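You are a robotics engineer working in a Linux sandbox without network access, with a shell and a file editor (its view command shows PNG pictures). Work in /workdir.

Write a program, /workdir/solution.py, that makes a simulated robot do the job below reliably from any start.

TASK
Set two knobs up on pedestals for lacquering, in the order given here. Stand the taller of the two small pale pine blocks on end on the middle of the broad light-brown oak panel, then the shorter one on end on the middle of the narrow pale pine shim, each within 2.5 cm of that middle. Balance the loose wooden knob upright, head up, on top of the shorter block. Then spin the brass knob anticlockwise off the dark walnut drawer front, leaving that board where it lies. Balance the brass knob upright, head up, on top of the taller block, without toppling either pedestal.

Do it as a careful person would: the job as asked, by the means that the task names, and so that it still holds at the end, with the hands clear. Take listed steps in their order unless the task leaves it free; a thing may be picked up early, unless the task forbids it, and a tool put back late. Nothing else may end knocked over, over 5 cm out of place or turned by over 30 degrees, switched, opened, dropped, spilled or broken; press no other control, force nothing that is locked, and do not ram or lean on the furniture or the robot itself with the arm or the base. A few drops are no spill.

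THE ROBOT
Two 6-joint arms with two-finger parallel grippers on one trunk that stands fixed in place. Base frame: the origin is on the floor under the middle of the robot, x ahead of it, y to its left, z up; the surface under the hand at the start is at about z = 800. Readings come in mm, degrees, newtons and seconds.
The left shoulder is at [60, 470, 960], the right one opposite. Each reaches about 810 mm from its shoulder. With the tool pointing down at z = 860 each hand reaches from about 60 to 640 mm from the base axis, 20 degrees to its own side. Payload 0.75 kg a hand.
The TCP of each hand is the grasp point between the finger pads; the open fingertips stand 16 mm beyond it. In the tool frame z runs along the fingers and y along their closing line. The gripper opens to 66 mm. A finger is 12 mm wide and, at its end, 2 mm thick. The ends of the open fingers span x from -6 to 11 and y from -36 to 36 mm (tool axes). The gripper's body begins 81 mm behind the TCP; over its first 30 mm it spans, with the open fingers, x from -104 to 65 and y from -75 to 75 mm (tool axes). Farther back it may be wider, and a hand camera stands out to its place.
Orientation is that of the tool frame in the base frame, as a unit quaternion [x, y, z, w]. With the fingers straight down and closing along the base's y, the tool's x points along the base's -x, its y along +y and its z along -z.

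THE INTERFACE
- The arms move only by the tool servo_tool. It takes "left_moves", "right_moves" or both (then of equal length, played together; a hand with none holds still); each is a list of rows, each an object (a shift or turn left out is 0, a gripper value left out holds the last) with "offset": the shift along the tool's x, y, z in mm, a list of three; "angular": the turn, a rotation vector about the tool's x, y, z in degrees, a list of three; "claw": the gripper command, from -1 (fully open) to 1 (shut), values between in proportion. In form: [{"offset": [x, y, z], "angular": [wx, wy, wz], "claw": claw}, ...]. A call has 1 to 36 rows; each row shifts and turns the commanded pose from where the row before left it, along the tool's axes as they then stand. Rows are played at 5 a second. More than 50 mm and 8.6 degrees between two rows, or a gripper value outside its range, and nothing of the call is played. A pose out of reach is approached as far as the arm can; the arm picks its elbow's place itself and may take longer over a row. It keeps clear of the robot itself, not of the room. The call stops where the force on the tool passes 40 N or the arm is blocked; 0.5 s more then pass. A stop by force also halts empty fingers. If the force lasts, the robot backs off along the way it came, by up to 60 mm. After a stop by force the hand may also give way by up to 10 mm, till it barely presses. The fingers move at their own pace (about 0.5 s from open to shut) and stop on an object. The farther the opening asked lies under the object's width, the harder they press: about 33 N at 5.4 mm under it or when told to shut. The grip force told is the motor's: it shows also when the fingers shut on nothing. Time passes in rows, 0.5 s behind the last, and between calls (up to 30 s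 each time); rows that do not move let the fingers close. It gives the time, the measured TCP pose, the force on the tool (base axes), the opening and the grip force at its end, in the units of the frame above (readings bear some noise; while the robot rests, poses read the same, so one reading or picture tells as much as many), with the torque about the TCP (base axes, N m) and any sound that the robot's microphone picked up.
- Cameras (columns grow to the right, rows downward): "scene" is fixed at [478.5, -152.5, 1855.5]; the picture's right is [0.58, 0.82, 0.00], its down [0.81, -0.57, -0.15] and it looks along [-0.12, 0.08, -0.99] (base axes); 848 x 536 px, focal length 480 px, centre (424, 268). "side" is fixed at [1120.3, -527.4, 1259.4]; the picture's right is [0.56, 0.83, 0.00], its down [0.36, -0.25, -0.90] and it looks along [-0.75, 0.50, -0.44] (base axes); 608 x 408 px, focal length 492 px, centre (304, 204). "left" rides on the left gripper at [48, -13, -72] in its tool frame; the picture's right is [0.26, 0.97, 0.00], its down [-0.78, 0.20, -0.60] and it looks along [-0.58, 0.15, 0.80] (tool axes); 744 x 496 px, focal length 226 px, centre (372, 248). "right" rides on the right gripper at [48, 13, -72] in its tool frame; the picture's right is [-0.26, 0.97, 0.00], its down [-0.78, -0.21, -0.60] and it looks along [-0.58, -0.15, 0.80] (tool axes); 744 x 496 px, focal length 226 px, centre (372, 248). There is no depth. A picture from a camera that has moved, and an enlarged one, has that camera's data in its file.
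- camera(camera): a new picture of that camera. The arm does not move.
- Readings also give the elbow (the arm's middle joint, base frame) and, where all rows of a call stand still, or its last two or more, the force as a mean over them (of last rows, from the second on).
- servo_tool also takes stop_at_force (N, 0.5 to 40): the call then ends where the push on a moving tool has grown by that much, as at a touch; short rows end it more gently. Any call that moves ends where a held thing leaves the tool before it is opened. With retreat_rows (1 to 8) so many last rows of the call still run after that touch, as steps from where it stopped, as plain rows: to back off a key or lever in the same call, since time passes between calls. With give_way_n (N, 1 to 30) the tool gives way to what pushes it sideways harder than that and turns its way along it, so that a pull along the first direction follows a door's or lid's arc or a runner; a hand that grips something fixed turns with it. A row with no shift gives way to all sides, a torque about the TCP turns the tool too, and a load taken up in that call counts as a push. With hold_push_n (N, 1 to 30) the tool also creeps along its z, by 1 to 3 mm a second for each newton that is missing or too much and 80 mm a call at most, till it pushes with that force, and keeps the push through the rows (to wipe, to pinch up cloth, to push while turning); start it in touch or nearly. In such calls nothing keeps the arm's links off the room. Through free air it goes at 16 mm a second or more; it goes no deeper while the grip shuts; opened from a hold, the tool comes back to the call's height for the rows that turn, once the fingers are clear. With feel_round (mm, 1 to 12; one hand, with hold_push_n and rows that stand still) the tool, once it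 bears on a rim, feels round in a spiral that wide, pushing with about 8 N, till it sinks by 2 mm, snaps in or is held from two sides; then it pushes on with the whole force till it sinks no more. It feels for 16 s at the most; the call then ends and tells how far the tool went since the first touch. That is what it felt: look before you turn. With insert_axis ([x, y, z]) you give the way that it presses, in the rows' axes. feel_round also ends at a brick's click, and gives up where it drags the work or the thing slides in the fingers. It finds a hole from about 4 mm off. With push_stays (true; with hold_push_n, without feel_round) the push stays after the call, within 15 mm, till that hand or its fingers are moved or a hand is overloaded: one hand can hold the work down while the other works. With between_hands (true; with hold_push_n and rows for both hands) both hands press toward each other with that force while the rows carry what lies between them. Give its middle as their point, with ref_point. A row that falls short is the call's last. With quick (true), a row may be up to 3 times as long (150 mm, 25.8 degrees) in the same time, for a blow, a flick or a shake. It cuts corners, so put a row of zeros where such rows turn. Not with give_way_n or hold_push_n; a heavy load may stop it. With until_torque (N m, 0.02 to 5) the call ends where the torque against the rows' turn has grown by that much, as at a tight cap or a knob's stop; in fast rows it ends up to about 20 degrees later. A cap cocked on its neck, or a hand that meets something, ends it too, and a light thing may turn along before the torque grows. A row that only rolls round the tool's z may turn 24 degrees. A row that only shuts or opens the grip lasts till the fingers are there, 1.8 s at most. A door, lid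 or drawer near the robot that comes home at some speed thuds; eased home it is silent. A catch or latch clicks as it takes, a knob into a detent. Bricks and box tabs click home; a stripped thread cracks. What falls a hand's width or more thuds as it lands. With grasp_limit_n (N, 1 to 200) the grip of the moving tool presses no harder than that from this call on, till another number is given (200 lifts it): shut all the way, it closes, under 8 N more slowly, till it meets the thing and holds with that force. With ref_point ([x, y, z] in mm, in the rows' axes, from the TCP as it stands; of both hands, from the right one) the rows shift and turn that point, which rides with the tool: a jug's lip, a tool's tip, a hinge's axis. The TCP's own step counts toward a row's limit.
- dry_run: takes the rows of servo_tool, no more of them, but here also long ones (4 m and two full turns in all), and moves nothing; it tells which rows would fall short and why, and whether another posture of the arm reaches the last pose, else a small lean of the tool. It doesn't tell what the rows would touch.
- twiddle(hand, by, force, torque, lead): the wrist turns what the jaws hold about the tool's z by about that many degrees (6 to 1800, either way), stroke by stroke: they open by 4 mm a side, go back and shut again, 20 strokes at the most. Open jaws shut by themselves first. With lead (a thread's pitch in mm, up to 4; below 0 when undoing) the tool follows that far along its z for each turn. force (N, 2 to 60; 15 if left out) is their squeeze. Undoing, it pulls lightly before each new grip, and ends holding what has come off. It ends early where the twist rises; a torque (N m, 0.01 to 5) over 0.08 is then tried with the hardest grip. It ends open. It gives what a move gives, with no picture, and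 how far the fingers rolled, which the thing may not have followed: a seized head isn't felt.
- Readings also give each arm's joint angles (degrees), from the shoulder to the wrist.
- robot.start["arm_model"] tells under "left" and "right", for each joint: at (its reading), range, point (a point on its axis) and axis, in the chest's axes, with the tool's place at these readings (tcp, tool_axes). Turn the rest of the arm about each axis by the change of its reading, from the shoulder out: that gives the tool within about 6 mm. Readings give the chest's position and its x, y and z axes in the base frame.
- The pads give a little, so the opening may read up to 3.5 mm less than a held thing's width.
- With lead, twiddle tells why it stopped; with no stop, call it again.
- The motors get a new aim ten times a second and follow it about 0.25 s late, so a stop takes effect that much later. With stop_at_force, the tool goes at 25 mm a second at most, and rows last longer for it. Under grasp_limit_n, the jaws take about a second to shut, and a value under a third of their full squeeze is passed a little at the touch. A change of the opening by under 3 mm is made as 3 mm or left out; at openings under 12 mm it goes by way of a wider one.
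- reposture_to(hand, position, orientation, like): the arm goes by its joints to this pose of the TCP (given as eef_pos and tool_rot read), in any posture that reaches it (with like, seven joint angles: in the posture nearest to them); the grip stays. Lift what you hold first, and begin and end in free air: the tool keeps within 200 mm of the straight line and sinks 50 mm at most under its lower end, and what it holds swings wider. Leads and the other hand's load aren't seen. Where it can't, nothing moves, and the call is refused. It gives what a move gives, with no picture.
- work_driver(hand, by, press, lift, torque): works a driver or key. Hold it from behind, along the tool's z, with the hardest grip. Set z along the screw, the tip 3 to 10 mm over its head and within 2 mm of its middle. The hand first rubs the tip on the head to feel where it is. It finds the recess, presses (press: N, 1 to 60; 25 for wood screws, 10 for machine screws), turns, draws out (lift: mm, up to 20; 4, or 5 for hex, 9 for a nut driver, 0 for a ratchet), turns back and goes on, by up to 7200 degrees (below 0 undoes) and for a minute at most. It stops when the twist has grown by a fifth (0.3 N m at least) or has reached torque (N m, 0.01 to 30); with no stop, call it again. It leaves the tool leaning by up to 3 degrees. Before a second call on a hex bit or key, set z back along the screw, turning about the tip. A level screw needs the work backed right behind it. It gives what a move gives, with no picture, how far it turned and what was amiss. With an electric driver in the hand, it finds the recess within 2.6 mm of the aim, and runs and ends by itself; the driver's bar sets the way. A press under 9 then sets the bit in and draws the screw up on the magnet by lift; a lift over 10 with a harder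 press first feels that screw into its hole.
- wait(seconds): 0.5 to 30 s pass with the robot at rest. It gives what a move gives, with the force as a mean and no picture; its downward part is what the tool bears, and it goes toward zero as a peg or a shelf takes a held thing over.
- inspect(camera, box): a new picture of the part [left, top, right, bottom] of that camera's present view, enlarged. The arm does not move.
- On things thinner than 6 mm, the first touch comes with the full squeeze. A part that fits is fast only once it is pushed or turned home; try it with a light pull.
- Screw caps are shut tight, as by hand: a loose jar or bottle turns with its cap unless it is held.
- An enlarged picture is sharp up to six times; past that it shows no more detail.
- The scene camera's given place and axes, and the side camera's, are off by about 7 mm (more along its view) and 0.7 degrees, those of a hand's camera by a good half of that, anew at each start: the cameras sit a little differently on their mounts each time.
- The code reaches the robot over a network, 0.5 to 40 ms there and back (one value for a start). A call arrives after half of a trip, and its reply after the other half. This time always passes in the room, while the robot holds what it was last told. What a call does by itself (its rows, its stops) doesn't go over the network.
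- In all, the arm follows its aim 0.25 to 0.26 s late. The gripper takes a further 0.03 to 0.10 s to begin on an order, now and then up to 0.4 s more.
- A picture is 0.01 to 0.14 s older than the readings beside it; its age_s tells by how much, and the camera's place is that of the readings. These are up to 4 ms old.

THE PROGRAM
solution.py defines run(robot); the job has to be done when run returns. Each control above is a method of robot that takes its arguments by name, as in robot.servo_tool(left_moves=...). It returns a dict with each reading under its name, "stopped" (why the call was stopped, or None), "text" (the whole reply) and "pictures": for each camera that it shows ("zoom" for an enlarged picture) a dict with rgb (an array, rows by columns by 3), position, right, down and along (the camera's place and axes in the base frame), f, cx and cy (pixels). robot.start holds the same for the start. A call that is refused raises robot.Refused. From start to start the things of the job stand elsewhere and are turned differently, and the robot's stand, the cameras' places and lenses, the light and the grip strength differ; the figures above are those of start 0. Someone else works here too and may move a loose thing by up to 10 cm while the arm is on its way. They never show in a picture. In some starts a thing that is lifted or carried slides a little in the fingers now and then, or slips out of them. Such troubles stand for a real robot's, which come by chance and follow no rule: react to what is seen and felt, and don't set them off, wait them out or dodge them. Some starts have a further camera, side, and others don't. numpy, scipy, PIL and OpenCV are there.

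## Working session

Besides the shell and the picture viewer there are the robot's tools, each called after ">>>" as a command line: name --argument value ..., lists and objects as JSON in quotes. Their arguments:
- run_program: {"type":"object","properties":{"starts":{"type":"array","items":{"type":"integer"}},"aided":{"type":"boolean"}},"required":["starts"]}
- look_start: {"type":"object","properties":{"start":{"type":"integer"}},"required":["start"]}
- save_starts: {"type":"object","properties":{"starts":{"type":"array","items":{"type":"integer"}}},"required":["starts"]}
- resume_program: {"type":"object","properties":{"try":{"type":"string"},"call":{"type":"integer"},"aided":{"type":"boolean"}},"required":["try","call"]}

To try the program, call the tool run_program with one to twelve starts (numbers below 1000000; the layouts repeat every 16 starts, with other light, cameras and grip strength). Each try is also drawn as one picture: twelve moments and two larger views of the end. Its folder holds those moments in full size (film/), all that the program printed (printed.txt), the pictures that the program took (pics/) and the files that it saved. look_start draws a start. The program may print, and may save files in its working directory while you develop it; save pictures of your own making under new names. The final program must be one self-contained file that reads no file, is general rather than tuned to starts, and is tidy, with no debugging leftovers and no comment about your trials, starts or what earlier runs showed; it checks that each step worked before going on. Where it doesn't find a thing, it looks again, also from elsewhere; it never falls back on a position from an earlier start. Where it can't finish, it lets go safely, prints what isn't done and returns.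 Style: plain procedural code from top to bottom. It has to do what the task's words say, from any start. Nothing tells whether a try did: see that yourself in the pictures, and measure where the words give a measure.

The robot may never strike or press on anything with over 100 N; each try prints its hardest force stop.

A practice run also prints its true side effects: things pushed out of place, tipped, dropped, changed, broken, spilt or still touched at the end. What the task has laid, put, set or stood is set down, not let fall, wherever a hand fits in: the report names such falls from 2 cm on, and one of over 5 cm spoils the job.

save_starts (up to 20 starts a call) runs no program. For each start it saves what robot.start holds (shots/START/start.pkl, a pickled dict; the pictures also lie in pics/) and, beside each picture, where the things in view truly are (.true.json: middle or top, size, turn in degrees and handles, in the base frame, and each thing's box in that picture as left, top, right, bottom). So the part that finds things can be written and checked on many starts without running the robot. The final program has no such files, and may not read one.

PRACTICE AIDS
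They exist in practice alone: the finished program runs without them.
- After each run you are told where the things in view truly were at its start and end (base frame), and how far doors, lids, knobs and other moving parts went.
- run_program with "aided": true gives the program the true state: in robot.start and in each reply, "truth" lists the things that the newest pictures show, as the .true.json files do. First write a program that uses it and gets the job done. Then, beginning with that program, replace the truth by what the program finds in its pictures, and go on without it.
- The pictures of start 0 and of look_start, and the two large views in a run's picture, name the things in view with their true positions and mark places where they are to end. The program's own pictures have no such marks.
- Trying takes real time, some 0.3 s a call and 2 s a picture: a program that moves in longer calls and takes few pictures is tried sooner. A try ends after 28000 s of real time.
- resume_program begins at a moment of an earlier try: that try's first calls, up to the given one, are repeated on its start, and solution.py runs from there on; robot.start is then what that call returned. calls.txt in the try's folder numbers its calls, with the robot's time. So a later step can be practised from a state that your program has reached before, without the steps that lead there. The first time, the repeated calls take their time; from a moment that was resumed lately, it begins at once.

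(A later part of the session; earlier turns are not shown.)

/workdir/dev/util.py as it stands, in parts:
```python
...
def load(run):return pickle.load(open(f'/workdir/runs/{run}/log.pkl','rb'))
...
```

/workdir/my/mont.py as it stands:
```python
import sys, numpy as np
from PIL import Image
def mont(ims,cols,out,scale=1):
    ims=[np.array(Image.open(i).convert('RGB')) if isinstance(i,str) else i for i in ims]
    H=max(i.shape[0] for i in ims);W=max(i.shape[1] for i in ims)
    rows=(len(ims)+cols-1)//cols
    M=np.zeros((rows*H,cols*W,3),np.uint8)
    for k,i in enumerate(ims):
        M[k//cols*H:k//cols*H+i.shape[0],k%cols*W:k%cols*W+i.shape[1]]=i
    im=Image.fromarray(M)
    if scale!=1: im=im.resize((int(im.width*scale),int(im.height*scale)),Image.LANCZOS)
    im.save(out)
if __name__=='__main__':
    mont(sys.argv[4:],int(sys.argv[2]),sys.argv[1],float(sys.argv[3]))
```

>>> run_program --starts '[18,20,21,22,23,24,25,28]' --aided true

```text
start 18: the program ran to its end; ended at 363 s after 258 calls; force stops 0; side effects: stub tipped; stub tipped; picture: runs/014_start18/film.png
truly, at the start (base frame, mm): pine block middle [374.0, -308.0, 835.0], turned 158.0 degrees; oak panel middle [669.0, -125.0, 808.0], turned -114.0 degrees; pine block middle [347.0, 214.0, 825.0], turned -99.0 degrees; pine shim middle [690.0, 178.0, 807.0], turned -75.0 degrees; large oak knob middle [483.0, 273.0, 820.0], turned 144.0 degrees; walnut drawer front middle [420.0, -20.0, 810.0], turned -90.0 degrees; brass knob middle [420.0, -20.0, 836.0], turned -90.0 degrees
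truly, at the end (base frame, mm): pine block middle [671.0, -125.0, 851.0], turned 135.0 degrees; oak panel middle [669.0, -125.0, 808.0], turned -114.0 degrees; pine block middle [691.0, 180.0, 839.0], turned -145.0 degrees; pine shim middle [690.0, 178.0, 807.0], turned -75.0 degrees; large oak knob middle [691.0, 181.0, 884.0], turned 57.0 degrees; walnut drawer front middle [419.0, -21.0, 810.0], turned -90.0 degrees; brass knob middle [671.0, -126.0, 902.0], turned 55.0 degrees; sanding sleeve middle [474.0, -628.0, 820.0], turned 35.0 degrees; sanding sleeve middle [497.0, -500.0, 820.0], turned 10.0 degrees
Setback: dropped.
Setback: dropped.
Setback: dropped.
Setback: dropped.
Both knobs stand on their pedestals.
real 713 cpu 63

start 20: the program ran to its end; ended at 186 s after 149 calls; force stops 0; side effects: stub tipped; stub was dropped, not set down; pine block was let fall 5 cm into its place; picture: runs/014_start20/film.png
truly, at the start (base frame, mm): pine block middle [441.0, -305.0, 835.0], turned 159.0 degrees; oak panel middle [607.0, -111.0, 808.0], turned 135.0 degrees; pine block middle [335.0, 235.0, 825.0], turned -165.0 degrees; pine shim middle [577.0, 240.0, 807.0], turned -26.0 degrees; large oak knob middle [409.0, 307.0, 820.0], turned 172.0 degrees; walnut drawer front middle [370.0, -20.0, 810.0], turned -90.0 degrees; brass knob middle [370.0, -20.0, 836.0], turned -90.0 degrees
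truly, at the end (base frame, mm): pine block middle [428.0, -196.0, 817.0], turned -179.0 degrees; oak panel middle [607.0, -111.0, 808.0], turned 135.0 degrees; pine block middle [578.0, 241.0, 839.0], turned -114.0 degrees; pine shim middle [577.0, 240.0, 807.0], turned -26.0 degrees; large oak knob middle [578.0, 242.0, 884.0], turned 135.0 degrees; walnut drawer front middle [370.0, -20.0, 810.0], turned -90.0 degrees; brass knob middle [370.0, -20.0, 836.0], turned -90.0 degrees; sanding sleeve middle [424.0, -628.0, 820.0], turned 35.0 degrees; sanding sleeve middle [447.0, -500.0, 820.0], turned 10.0 degrees
Setback: dropped.
Setback: the tall block is out of reach.
Setback: the tall block is out of reach.
Setback: the tall block is out of reach.
Setback: the tall block is out of reach.
Setback: dropped.
Setback: dropped.
Both knobs stand on their pedestals.
real 379 cpu 46

start 21: the program ran to its end; ended at 468 s after 314 calls; force stops 0; side effects: stub tipped; picture: runs/014_start21/film.png
truly, at the start (base frame, mm): pine block middle [286.0, -327.0, 835.0], turned -44.0 degrees; oak panel middle [478.0, -363.0, 808.0], turned 103.0 degrees; pine block middle [327.0, 127.0, 825.0], turned 164.0 degrees; pine shim middle [671.0, 127.0, 807.0], turned 13.0 degrees; large oak knob middle [433.0, 197.0, 820.0], turned -63.0 degrees; walnut drawer front middle [370.0, -70.0, 810.0], turned -90.0 degrees; brass knob middle [370.0, -70.0, 836.0], turned -90.0 degrees
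truly, at the end (base frame, mm): pine block middle [479.0, -360.0, 851.0], turned -46.0 degrees; oak panel middle [478.0, -363.0, 808.0], turned 103.0 degrees; pine block middle [671.0, 127.0, 839.0], turned -60.0 degrees; pine shim middle [671.0, 127.0, 807.0], turned 13.0 degrees; large oak knob middle [670.0, 127.0, 884.0], turned 117.0 degrees; walnut drawer front middle [368.0, -85.0, 810.0], turned 143.0 degrees; brass knob middle [480.0, -360.0, 902.0], turned 105.0 degrees; sanding sleeve middle [447.0, -550.0, 820.0], turned 10.0 degrees; sanding sleeve middle [424.0, -678.0, 820.0], turned 35.0 degrees
Setback: dropped.
Setback: the tall block is not where it was.
Setback: dropped.
Setback: dropped.
Setback: dropped.
Setback: the drawer front is not where it was.
Setback: the brass knob is not where it was.
Setback: the brass knob is not where it was.
Both knobs stand on their pedestals.
real 867 cpu 83

start 22: the program ran to its end; ended at 462 s after 320 calls; force stops 0; side effects: none; picture: runs/014_start22/film.png
truly, at the start (base frame, mm): pine block middle [418.0, -284.0, 835.0], turned -84.0 degrees; oak panel middle [614.0, -223.0, 808.0], turned 148.0 degrees; pine block middle [380.0, 154.0, 825.0], turned -1.0 degrees; pine shim middle [607.0, 85.0, 807.0], turned 62.0 degrees; large oak knob middle [414.0, 216.0, 820.0], turned -85.0 degrees; walnut drawer front middle [370.0, -70.0, 810.0], turned -90.0 degrees; brass knob middle [370.0, -70.0, 836.0], turned -90.0 degrees
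truly, at the end (base frame, mm): pine block middle [615.0, -224.0, 851.0], turned 83.0 degrees; oak panel middle [614.0, -223.0, 808.0], turned 148.0 degrees; pine block middle [605.0, 84.0, 839.0], turned 84.0 degrees; pine shim middle [607.0, 85.0, 807.0], turned 62.0 degrees; large oak knob middle [604.0, 86.0, 884.0], turned 128.0 degrees; walnut drawer front middle [369.0, -70.0, 810.0], turned -90.0 degrees; brass knob middle [615.0, -225.0, 902.0], turned 100.0 degrees; sanding sleeve middle [447.0, -550.0, 820.0], turned 10.0 degrees; sanding sleeve middle [424.0, -678.0, 820.0], turned 35.0 degrees
Setback: dropped.
Setback: dropped.
Setback: the short block slipped out of the fingers.
Setback: dropped.
Setback: dropped.
Both knobs stand on their pedestals.
real 853 cpu 79

start 23: the program ran to its end; ended at 399 s after 267 calls; force stops 0; side effects: stub tipped; picture: runs/014_start23/film.png
truly, at the start (base frame, mm): pine block middle [392.0, -406.0, 835.0], turned -107.0 degrees; oak panel middle [643.0, -235.0, 808.0], turned -166.0 degrees; pine block middle [387.0, 118.0, 825.0], turned -35.0 degrees; pine shim middle [663.0, 180.0, 807.0], turned 119.0 degrees; large oak knob middle [455.0, 235.0, 820.0], turned 100.0 degrees; walnut drawer front middle [370.0, -70.0, 810.0], turned -90.0 degrees; brass knob middle [370.0, -70.0, 836.0], turned -90.0 degrees
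truly, at the end (base frame, mm): pine block middle [645.0, -236.0, 851.0], turned 82.0 degrees; oak panel middle [643.0, -235.0, 808.0], turned -166.0 degrees; pine block middle [662.0, 180.0, 839.0], turned -176.0 degrees; pine shim middle [663.0, 180.0, 807.0], turned 119.0 degrees; large oak knob middle [661.0, 179.0, 884.0], turned -70.0 degrees; walnut drawer front middle [369.0, -70.0, 810.0], turned -90.0 degrees; brass knob middle [644.0, -236.0, 902.0], turned 54.0 degrees; sanding sleeve middle [447.0, -550.0, 820.0], turned 10.0 degrees; sanding sleeve middle [424.0, -678.0, 820.0], turned 35.0 degrees
Setback: dropped.
Setback: the short block is not where it was.
Setback: dropped.
Setback: dropped.
Setback: dropped.
Both knobs stand on their pedestals.
real 763 cpu 70

start 24: the program ran to its end; ended at 593 s after 358 calls; force stops 0; side effects: none; picture: runs/014_start24/film.png
truly, at the start (base frame, mm): pine block middle [376.0, -280.0, 835.0], turned -112.0 degrees; oak panel middle [555.0, -360.0, 808.0], turned 63.0 degrees; pine block middle [353.0, 177.0, 825.0], turned -37.0 degrees; pine shim middle [590.0, 193.0, 807.0], turned -53.0 degrees; large oak knob middle [418.0, 129.0, 820.0], turned 101.0 degrees; walnut drawer front middle [370.0, -70.0, 810.0], turned -90.0 degrees; brass knob middle [370.0, -70.0, 836.0], turned -90.0 degrees
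truly, at the end (base frame, mm): pine block middle [555.0, -359.0, 851.0], turned -168.0 degrees; oak panel middle [555.0, -360.0, 808.0], turned 63.0 degrees; pine block middle [591.0, 193.0, 839.0], turned -28.0 degrees; pine shim middle [590.0, 193.0, 807.0], turned -53.0 degrees; large oak knob middle [591.0, 192.0, 884.0], turned 119.0 degrees; walnut drawer front middle [370.0, -69.0, 810.0], turned -90.0 degrees; brass knob middle [556.0, -358.0, 902.0], turned -85.0 degrees; sanding sleeve middle [447.0, -550.0, 820.0], turned 10.0 degrees; sanding sleeve middle [424.0, -678.0, 820.0], turned 35.0 degrees
Setback: dropped.
Setback: dropped.
Setback: the short block is not where it was.
Setback: dropped.
Setback: the wooden knob is not where it was.
Setback: the wooden knob is not where it was.
Setback: the wooden knob is not where it was.
Setback: dropped.
Both knobs stand on their pedestals.
real 1146 cpu 188

start 25: the program ran to its end; ended at 376 s after 271 calls; force stops 0; side effects: stub tipped; picture: runs/014_start25/film.png
truly, at the start (base frame, mm): pine block middle [412.0, -295.0, 835.0], turned -120.0 degrees; oak panel middle [684.0, -243.0, 808.0], turned 69.0 degrees; pine block middle [275.0, 219.0, 825.0], turned 27.0 degrees; pine shim middle [542.0, 82.0, 807.0], turned -99.0 degrees; large oak knob middle [403.0, 190.0, 820.0], turned -138.0 degrees; walnut drawer front middle [370.0, -70.0, 810.0], turned -90.0 degrees; brass knob middle [370.0, -70.0, 836.0], turned -90.0 degrees
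truly, at the end (base frame, mm): pine block middle [687.0, -242.0, 851.0], turned 50.0 degrees; oak panel middle [684.0, -243.0, 808.0], turned 69.0 degrees; pine block middle [542.0, 81.0, 839.0], turned 51.0 degrees; pine shim middle [542.0, 82.0, 807.0], turned -99.0 degrees; large oak knob middle [542.0, 80.0, 884.0], turned 142.0 degrees; walnut drawer front middle [370.0, -70.0, 810.0], turned -90.0 degrees; brass knob middle [688.0, -242.0, 902.0], turned 9.0 degrees; sanding sleeve middle [447.0, -550.0, 820.0], turned 10.0 degrees; sanding sleeve middle [424.0, -678.0, 820.0], turned 35.0 degrees
Setback: dropped.
Setback: the short block is not where it was.
Setback: dropped.
Setback: dropped.
Setback: dropped.
Both knobs stand on their pedestals.
real 731 cpu 66

start 28: the program ran to its end; ended at 429 s after 300 calls; force stops 0; side effects: stub tipped; stub tipped; picture: runs/014_start28/film.png
truly, at the start (base frame, mm): pine block middle [279.0, -273.0, 835.0], turned 93.0 degrees; oak panel middle [683.0, -251.0, 808.0], turned -57.0 degrees; pine block middle [387.0, 302.0, 825.0], turned -33.0 degrees; pine shim middle [554.0, 45.0, 807.0], turned -96.0 degrees; large oak knob middle [457.0, 213.0, 820.0], turned -137.0 degrees; walnut drawer front middle [370.0, -20.0, 810.0], turned -90.0 degrees; brass knob middle [370.0, -20.0, 836.0], turned -90.0 degrees
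truly, at the end (base frame, mm): pine block middle [683.0, -250.0, 851.0], turned 139.0 degrees; oak panel middle [683.0, -251.0, 808.0], turned -57.0 degrees; pine block middle [556.0, 44.0, 839.0], turned 78.0 degrees; pine shim middle [557.0, 45.0, 807.0], turned -97.0 degrees; large oak knob middle [557.0, 45.0, 884.0], turned 51.0 degrees; walnut drawer front middle [368.0, -21.0, 810.0], turned -90.0 degrees; brass knob middle [684.0, -249.0, 902.0], turned 143.0 degrees; sanding sleeve middle [424.0, -628.0, 820.0], turned 35.0 degrees; sanding sleeve middle [447.0, -500.0, 820.0], turned 10.0 degrees
Setback: dropped.
Setback: dropped.
Setback: dropped.
Setback: dropped.
Both knobs stand on their pedestals.
real 834 cpu 72
```

```bash
cd /workdir; n=$(grep -n "drawer front is not" runs/014_start21/trace.txt | head -1 | cut -d: -f1); sed -n "$((n-75)),$((n+40))p" runs/014_start21/trace.txt | grep -v -E "joints|hold |board |pieces|WORLD" | cut -c1-170
```

```text
#187 look brass knob [4.9 2.9 1.4] [0.0 -0.8 3.9] {drawe:1 panel:0.93 tall :0.55 brass:0.97}
#187 AT grasp [0.2 -0.0 -14.1]
#188 move r 3 [374.1 -70.3 848.1] miss [1.1 0.4 0.5] 0.32 F [4.0 2.9 5.6] g 66
#189 look brass knob [4.9 2.9 1.6] [0.0 -0.8 3.9] {drawe:1 panel:0.86 tall :0.42 brass:0.94}
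#189 AT grasp [0.2 0.0 -0.9]
#190 closed 30.9
#192 look drawer front [5.5 2.3 1.7] [-0.0 -1.0 3.8] {drawe:1}
#192 AT turned [0.1 0.4 3.8]
#195 look brass knob [5.2 3.4 1.6] [0.1 -0.7 4.4] {drawe:1 panel:0.87 tall :0.06 brass:0.98}
#195 AT grasp [-0.2 -1.6 6.4]
#196 move r 2 [374.2 -69.5 851.9] miss [-0.4 -0.6 -1.9] 0.59 F [-1.5 -1.4 -7.4] g 49.6
#197 look brass knob [5.4 3.4 1.3] [0.1 -0.7 3.8] {drawe:1 panel:0.9 tall :0.06 brass:0.92}
#197 AT grasp [-0.6 -1.2 2.0]
#198 closed 31.1
#200 look drawer front [6.1 2.8 1.4] [-0.1 -1.0 3.8] {drawe:1}
#200 AT turned [0.5 0.9 6.0]
#201 move r 5 [374.1 -68.9 862.8] miss [0.2 -1.8 -1.2] 0.16 F [-0.6 -1.8 -8.5] g 30.9
#202 look drawer front [6.4 2.6 1.6] [0.0 -1.0 4.0] {drawe:1}
#202 AT pulled 7.46 7.74
#203 move r 4 [373.6 -70.0 881.7] miss [0.4 -1.4 -0.0] 0.13 F [-1.4 -2.7 -8.6] g 30.9
#203 place tall block [486.9 -358.4 914.2] 0.91 [15.0 32.0 78.6 -0.8 69.8 -14.3]
#204 DROP brass knob [380.6 -82.8 860.0] [374.3 -71.7 853.5]
#204 SETBACK dropped
#206 move r 5 [380.6 -83.4 950.0] miss [-58.0 9.8 -75.2] 2.14 F [11.2 17.6 -1.7] g 66
#206 RESYNC [-41.6 0.5 -15.8 -2.9 14.6 114.1]
#207 move r 2 [322.6 -73.6 904.8] miss [-0.4 -1.3 -1.8] 0.58 F [-1.2 -2.8 -8.1] g 66
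#209 move r 37 [300.0 -560.0 1030.0] miss [4.5 -5.0 1.8] 0.8 F [-7.5 4.9 -7.6] g 66
#210 TRUTH ((pine  50 (671 127 839) 180 -60))
#214 move r 15 [273.6 -121.6 980.0] miss [-3.1 -4.7 -0.2] 0.96 F [-3.5 -12.7 -2.0] g 66
#215 look None [2.1 1.9 2.8] [-1.0 -1.3 3.8] {drawe:1 panel:1 shim:0.93 tall :0.97 short:0.82 woode:1 brass:0.17}
#217 move r 15 [300.0 -560.0 1030.0] miss [4.9 -1.8 1.3] 1.26 F [-10.2 5.2 -8.9] g 66
#218 move r 17 [371.7 -71.7 908.1] miss [-5.4 -2.1 0.9] 1 F [-11.4 -16.2 -2.4] g 66
#219 look brass knob [4.1 2.8 1.6] [0.0 -0.9 4.1] {drawe:1 panel:1 tall :0.91 brass:0.8}
#220 move r 4 [371.7 -71.7 880.1] miss [-1.2 -1.2 -0.2] 0.51 F [2.1 3.9 5.9] g 66
#221 again {brass knob:0.67} [0.4 -0.1 0.2]
#221 look brass knob [4.0 3.1 1.6] [0.0 -0.9 4.1] {drawe:1 panel:1 tall :0.88 brass:0.67}
#222 move r 3 [371.7 -71.7 862.1] miss [-0.9 0.7 0.4] 0.43 F [2.2 4.7 6.4] g 66
#223 again {brass knob:0.55} [0.1 0.2 0.3]
#223 look brass knob [4.1 3.5 1.6] [0.0 -0.8 4.1] {drawe:1 panel:0.93 tall :0.49 brass:0.59}
#223 AT grasp [0.9 -2.1 -14.2]
#224 move r 3 [371.7 -71.7 848.1] miss [1.5 -0.5 -0.4] 0.38 F [2.1 5.0 6.3] g 66
#225 again {brass knob:0.73} [-0.1 0.7 1.0]
#225 look brass knob [3.6 4.0 1.7] [-0.1 -0.9 4.2] {drawe:1 panel:0.78 tall :0.44 brass:0.64}
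#225 AT grasp [-0.2 -0.1 0.5]
#226 closed 28.1
#228 again {drawer front:0.12} [0.8 0.2 0.0]
#228 look drawer front [1.8 2.0 0.8] [-0.0 -0.5 2.1] {drawe:0.18}
#228 SETBACK the drawer front is not where it was
#230 move r 9 [371.7 -77.3 950.0] miss [-2.9 -1.9 -0.2] 0.51 F [-1.8 -2.9 -7.8] g 66
#232 move r 38 [300.0 -560.0 1030.0] miss [5.6 -3.6 0.7] 0.94 F [-8.8 4.7 -5.9] g 66
#233 TRUTH ((pine  50 (671 127 839) 180 -60))
#237 move r 17 [374.5 -77.7 908.1] miss [-5.5 -2.6 -0.8] 0.94 F [-12.0 -17.0 -2.6] g 66
#238 look brass knob [3.8 2.8 2.1] [0.1 -1.0 4.1] {drawe:1 panel:0.97 tall :0.92 brass:0.74}
#239 move r 4 [374.5 -77.7 880.1] miss [-3.4 0.4 -1.8] 0.63 F [1.5 3.3 5.3] g 66
#240 again {brass knob:0.56} [0.0 0.1 0.0]
#240 look brass knob [4.5 3.2 1.5] [0.1 -1.0 4.0] {drawe:1 panel:0.93 tall :0.86 brass:0.49}
#240 SETBACK the brass knob is not where it was
#241 move r 6 [370.6 -77.0 950.0] miss [-0.7 -3.0 -1.1] 0.66 F [-1.9 -1.1 -9.3] g 66
#242 move r 17 [300.0 -560.0 1030.0] miss [5.5 -4.1 1.5] 1.13 F [-8.1 4.4 -6.3] g 66
#243 TRUTH ((pine  50 (671 127 839) 180 -60))
#247 move r 15 [276.0 -126.4 980.0] miss [-3.0 -1.7 1.1] 0.9 F [-4.6 -12.0 -2.4] g 66
#248 look None [2.4 1.9 2.8] [-1.0 -1.3 3.8] {drawe:1 panel:0.99 shim:0.93 tall :1 short:0.95 woode:0.92 brass:0.15}
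#250 move r 15 [300.0 -560.0 1030.0] miss [7.3 -2.5 0.8] 1.27 F [-9.1 4.8 -7.9] g 66
#251 move r 17 [374.6 -77.7 908.1] miss [-2.7 -0.7 2.1] 0.8 F [-12.1 -16.9 -2.8] g 66
#252 again {brass knob:0.75} [0.1 0.1 0.4]
#252 look brass knob [4.3 2.7 1.7] [0.1 -1.0 4.0] {drawe:1 panel:0.97 tall :0.94 brass:0.7}
#253 move r 4 [374.6 -77.7 880.1] miss [0.2 0.9 2.9] 0.6 F [2.9 3.4 5.8] g 66
```

```bash
cd /workdir/dev; python -c "
from util import *
st,log=load('014_start21')
ims=[cv2.resize(log[i-1][2]['pictures']['right']['rgb'][90:340,230:520],None,fx=1.7,fy=1.7) for i in (221,225,228)]
cv2.imwrite('/workdir/my/dbg.png',np.hstack(ims)[...,::-1])
for i in (202,210,225,228,238,252):print(i,[(t['centre'],t['tilt'],t['yaw']) for t in log[i-1][2]['truth'] if 'brass' in t['name'] or 'walnut' in t['name']])
"; cd ..; awk -F'[# ]' '$2>=253' runs/014_start21/trace.txt | grep -E "closed|AT (turned|pulled)|SETBACK|place|plan" | cut -c1-120;  grep -E " (plan|place|DROP|SETBACK|TRUTH|again) " runs/014_start24/trace.txt | grep -A22 "DROP wooden" | cut -c1-150
```

```text
202 [([369.0, -71.0, 810.0], 0, -90.0), ([369.0, -71.0, 849.0], 0, 109.0)]
210 [([369.0, -71.0, 810.0], 0, -90.0), ([369.0, -71.0, 841.0], 0, 109.0)]
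225 [([369.0, -71.0, 810.0], 0, -90.0), ([369.0, -71.0, 841.0], 0, 109.0)]
228 [([372.0, -77.0, 810.0], 0, 121.0), ([372.0, -77.0, 841.0], 0, -38.0)]
238 [([372.0, -77.0, 810.0], 0, 121.0), ([372.0, -77.0, 841.0], 0, -38.0)]
252 [([372.0, -77.0, 810.0], 0, 121.0), ([372.0, -77.0, 841.0], 0, -38.0)]
#259 closed 28.6
#261 AT turned [-4.8 0.5 -9.2]
#264 SETBACK the brass knob is not where it was
#284 closed 29.4
#286 AT turned [-1.1 1.3 5.0]
#292 closed 30.8
#294 AT turned [-2.7 2.0 6.3]
#296 AT pulled 7.78 8.17
#297 place tall block [485.6 -359.1 914.8] 1.77 [15.4 31.6 79.2 -1.9 69.5 -13.6]
#128 DROP wooden knob [573.8 194.9 916.3] [506.9 167.7 882.9]
#128 SETBACK dropped
#132 TRUTH ((large 46 (413 148 820) 180 78))
#143 plan wooden knob 2 8.85 left 55 66 0 [-21.9 55.8 75.1 -56.3 75.1 129.9]
#150 again {wooden knob:0.7} [-0.0 -0.0 0.0]
#152 again {wooden knob:0.49} [-0.0 -0.0 -0.0]
#152 SETBACK the wooden knob is not where it was
#155 TRUTH ((large 46 (413 148 820) 180 78))
#166 plan wooden knob 2 8.82 left 55 66 0 [-22.6 59.3 67.8 -51.8 81.8 130.1]
#175 again {wooden knob:0.54} [0.0 0.0 0.0]
#175 SETBACK the wooden knob is not where it was
#178 TRUTH ((large 46 (413 148 820) 180 78))
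#189 plan wooden knob 2 8.83 left 55 66 0.01 [-21.9 55.7 75.4 -56.5 74.9 129.9]
#194 again {wooden knob:0.71} [0.0 0.0 0.0]
#196 again {wooden knob:0.67} [0.0 -0.0 -0.0]
#198 again {wooden knob:0.52} [0.0 0.0 0.0]
#198 SETBACK the wooden knob is not where it was
#201 TRUTH ((large 46 (413 148 820) 180 78))
#212 plan wooden knob 2 8.82 left 55 66 0 [-22.9 60.5 65.2 -50.4 84.2 130.2]
#217 again {wooden knob:0.7} [0.1 0.1 0.1]
#221 again {wooden knob:0.55} [0.0 -0.1 0.0]
#223 again {wooden knob:0.6} [0.0 0.0 0.0]
#225 place None [349.5 190.1 832.6] 34.75 [-43.9 55.0 62.6 -0.3 97.2 0.3]
```

View /workdir/my/dbg.png

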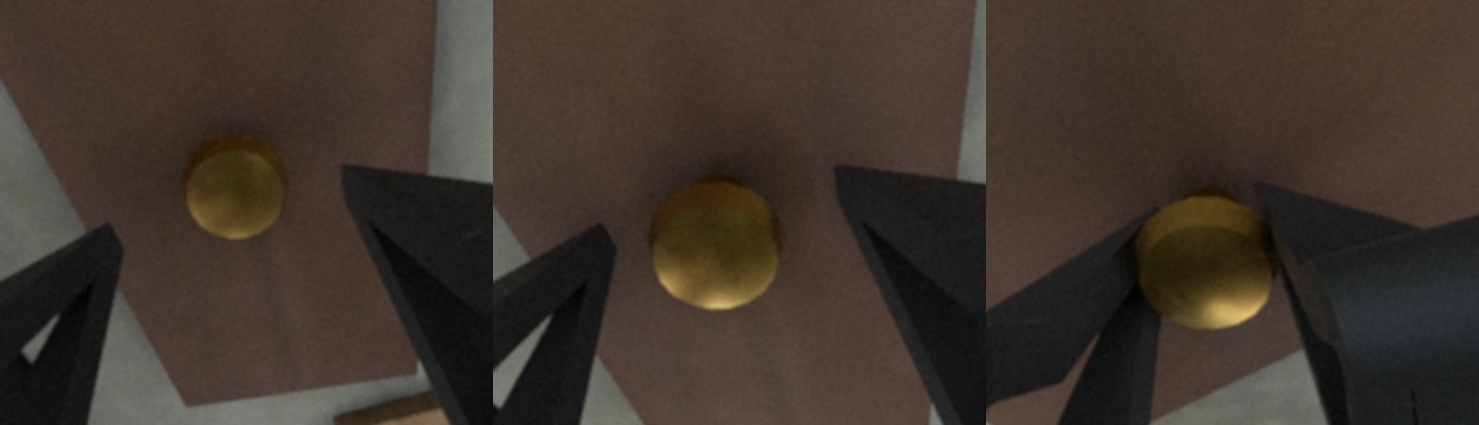

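```bash
cd /workdir/dev; ls; cat build.sh; wc -l p[0-9]_*.py hooks.py drop.py
```

```text
a.txt
b.txt
brief.sh
build.sh
drop.py
e1.py
e2.py
e3.py
e4.py
e5.py
ed.py
fing.pkl
ha.pkl
hb.pkl
holds.pkl
hooks.py
inj.py
mounts.pkl
old
p1_models.py
p2_vision.py
p3_survey.py
p4_plan.py
p5_move.py
p6_job.py
sol.py
t1.py
t10.py
t11.py
t12.py
t13.py
t14.py
t15.py
t16.py
t17.py
t18.py
t19.py
t2.py
t20.py
t21.py
t22.py
t23.py
t24.py
t25.py
t26.py
t3.py
t4.py
t5.py
t6.py
t7.py
t8.py
t9.py
util.py
v0.py
v1.py
#!/bin/sh
cd /workdir/dev; cat p[0-9]_*.py hooks.py > sol.py; cp sol.py ../solution.py
  200 p1_models.py
  215 p2_vision.py
  222 p3_survey.py
  206 p4_plan.py
  242 p5_move.py
  224 p6_job.py
   37 hooks.py
   29 drop.py
 1375 total
```

```bash
cd /workdir/dev; cat p6_job.py
```

```text
# ---------------------------------------------------------------- handling

def home_in(job, arm, name, hold):
    """Bring the open fingers to where they will hold a thing so."""
    for _ in range(5):
        look(job, arm, loose(2, 1), name)
        grasp = job.world[name] @ inv(hold)
        miss = (inv(grasp) @ true_tool(arm))[:3, 3]
        trace('AT grasp', miss)
        if norm(miss / (2.2, 2.2, 3.3)) < 1:
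            return
        move(job, arm, grasp, 8)
    if norm((true_tool(arm) - grasp)[:3, 3]) > 7:
        raise Setback(f'the fingers did not get round the {name}')


def reach_for(job, arm, name, hold, gap=OPEN):
    """Come down over a thing, looking at it on the way."""
    travel(job, arm, hover(job.world[name] @ inv(hold)))
    if gap < OPEN:
        grip(job, arm, gap)
    for spread, height in ((loose(9, 4), 32), (loose(3, 1.5), 14 if gap == OPEN else 27)):
        look(job, arm, spread, name)
        move(job, arm, raised(job.world[name] @ inv(hold), height), 12)
    home_in(job, arm, name, hold)


def close_on(job, arm, name):
    """Shut the fingers, and check by their gap that they hold the thing."""
    arm.origin = true_tool(arm), arm.error
    hold = inv(true_tool(arm)) @ job.world[name]
    grip(job, arm, 0, grasp_limit_n=25)
    trace('closed', arm.gap)
    misfit = abs(arm.gap + 1 - SHAPES[name].size).min()
    if misfit > 8:
        job.doubted = name
        raise Setback(f'the fingers missed the {name}')
    arm.held, arm.hold = name, squared(name, hold) if misfit < 3 else hold
    del job.world[name]


def pick_up(job, name, ranks):
    """Take a loose thing in a way that suits the best rank of berths within reach."""
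    for rank, berths in enumerate(ranks):
        total, arm, hold, gap = best_grasp(job, name, berths)
        if total < np.inf:
            trace('plan', name, rank, total, arm.hand, 180 - lean_of(job.world[name] @ inv(hold)), gap, hold[1, 2], joints_of(arm, job.world[name] @ inv(hold)))
            reach_for(job, arm, name, hold, gap)
            close_on(job, arm, name)
            move(job, arm, raised(true_tool(arm), 30), 10)
            return arm
    raise Setback(f'the {name} is out of reach')


def unscrew(job, name, board):
    """Spin a knob off its board in long strokes of the wrist, and end holding it."""
    hold = inv(tool_at((0, 0, SHAPES[name].rim + 5), 0, 0))
    foot = job.world[name][:3, 3]
    arm = min(job.arms, key=lambda arm: norm(foot - arm.shoulder))
    wound_up = bearing(foot - arm.shoulder) - STROKE / 2
    job.world[name] = pose(foot, 'z', wound_up)
    reach_for(job, arm, name, hold)
    for stroke in range(8):
        close_on(job, arm, name)
        try:
            roll(job, arm, -STROKE, 15)
            look(job, arm, loose(3, 2), board)
            foot = (true_tool(arm) @ arm.hold)[:3, 3]
            trace('AT turned', foot - top(board, job.world[board])[:3, 3])
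            if stroke and comes_off(job, arm, board):
                move(job, arm, raised(true_tool(arm), 20), 10)
                return arm
        except Setback:
            arm.held = None
            raise
        job.world[name], arm.held = pose(foot, 'z', wound_up), None
        grip(job, arm, 50)
        roll(job, arm, STROKE, 23)
        home_in(job, arm, name, hold)
    raise Setback(f'the {name} does not come off')


def comes_off(job, arm, board):
    """Pull lightly at the held knob and see whether it parts from the board."""
    foot, hand = (true_tool(arm) @ arm.hold)[2, 3], arm.read[2, 3]
    for _ in range(3):
        move(job, arm, raised(true_tool(arm), 9), 3)
        look(job, arm, loose(3, 2), board)
        trace('AT pulled', (true_tool(arm) @ arm.hold)[2, 3] - foot, arm.read[2, 3] - hand)
        if (true_tool(arm) @ arm.hold)[2, 3] > foot + 2.5:
            return True
        if arm.read[2, 3] > hand + 5:
            break
    return False


def let_go(job, arm):
    """Open the fingers, gently at first, and draw them back."""
    arm.held = None
    grip(job, arm, arm.gap + 8)
    grip(job, arm, OPEN)
    move(job, arm, hover(true_tool(arm)), 10)


def set_down(job, arm, bearer, tool):
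    """Lower the held thing to where a tool pose would put it, and let go.
    It stays in the hand if it has turned too far in the fingers for that pose."""
    name, rest = arm.held, tool @ arm.hold
    travel(job, arm, hover(tool))
    look(job, arm, loose(9, 4), bearer)
    height = last = 24
    for _ in range(12):
        goal = swung((tool @ arm.hold)[:3, 2], rest[:3, 2]) @ tool
        goal[:3, 3] += (rest - goal @ arm.hold)[:3, 3]
        if norm(turn_of(inv(tool) @ goal)) > 5 and cost(job, arm, goal, name) == np.inf:
            trace('SETBACK turned')
            return
        move(job, arm, raised(goal, height), 10)
        look(job, arm, loose(2.5, 1.2), bearer)
        frame = true_tool(arm) @ arm.hold
        gap = lowest(name, frame) - lowest(name, rest)
        miss = max(apart(frame, rest), lean_of(inv(rest) @ frame))
        trace('AT foot', height, (frame - rest)[:2, 3], gap, lean_of(inv(rest) @ frame))
        if gap > 16:
            height = 10
        elif miss > (3.5 if gap > 6 else 6.5):
            height = gap if gap > 6 else 12
        elif gap > 1.5 and (height > 0 or gap > 4 or gap < last - 1):
            height = min(height, 0.5) - 1.5
        else:
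            break
        last = gap
    else:
        raise Setback(f'the {name} could not be brought to its place')
    job.world[name] = pose((*(frame - rest)[:2, 3], 0)) @ rest
    let_go(job, arm)


def put_down(job, arm, ranks):
    """Leave the held thing in the best rank of berths within reach."""
    for _ in range(3):
        places = (best_place(job, arm, arm.held, arm.hold, berths) for berths in ranks)
        place = next((place for total, *place in places if total < np.inf), None)
        if place is None:
            break
        trace('place', place[0], place[1][:3, 3], 180 - lean_of(place[1]), joints_of(arm, place[1]))
        set_down(job, arm, *place)
        if not arm.held:
            return
    raise Setback(f'there is no place for the {arm.held} within reach')


# ----------------------------------------------------------------- the job

def advance(job, name, base):
    """Bring a thing onto its base, or to where it can be taken in a better way."""
    if name in missing(job) or base in missing(job):
        raise Setback(f'not found: {", ".join(missing(job))}')
    goal = top(base, job.world[base])[:3, 3]
    ranks = [[berth_at(goal, base)], *spare_berths(job, name, goal)]
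    arm = next((arm for arm in job.arms if arm.held), None)
    if arm is None and name == 'brass knob' and stands_on(job.world, name, 'drawer front'):
        arm = unscrew(job, name, 'drawer front')
    elif arm is None:
        arm = pick_up(job, name, ranks)
    elif arm.held != name:
        ranks = spare_berths(job, arm.held, arm.shoulder)
    put_down(job, arm, ranks)


def stand_back(job):
    """Open the empty hands and take both out of the way."""
    for arm in job.arms:
        if not arm.held and arm.gap < OPEN - 4:
            grip(job, arm, OPEN)
        if arm.mount is None:
            find_mount(job, arm)
        park(job, arm)


def put_back(job, arm):
    """Take the held thing back to where it was picked up, and let go."""
    tool, arm.error = arm.origin
    travel(job, arm, hover(tool))
    move(job, arm, tool, 8)
    let_go(job, arm)


def attempt(job, action, *arguments):
    """Do something, and tell whether it went without a setback."""
    try:
        action(job, *arguments)
    except (Setback, job.robot.Refused) as setback:
        print(f'Setback: {setback}.')
        trace('SETBACK', setback)
        return False
    return True


def run(robot):
    job = SimpleNamespace(robot=robot, arms=[arm_of(robot.start, hand) for hand in SIDES],
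                          world={}, last={}, doubted=None, scene=None,
                          bare=[], clutter=KDTree(np.empty((0, 2))))
    undone, failures = STEPS, 0
    for _ in range(30):
        worked = attempt(job, stand_back) and attempt(job, survey)
        if worked:
            trace('WORLD', {n[:5]: np.r_[f[:3, 3], lean_of(f)] for n, f in job.world.items()})
            undone = [step for step in STEPS if not stands_on(job.world, *step)]
            if not undone:
                print('Both knobs stand on their pedestals.')
                return
            worked = attempt(job, advance, *undone[0])
        failures = 0 if worked else failures + 1
        if failures > 6:
            break
    for arm in job.arms:
        if arm.held:
            attempt(job, put_down, arm, spare_berths(job, arm.held, arm.shoulder))
        if arm.held:
            attempt(job, put_back, arm)
    attempt(job, stand_back)
    for name, base in undone:
        print(f'Not done: the {name} on the {base}.')
```

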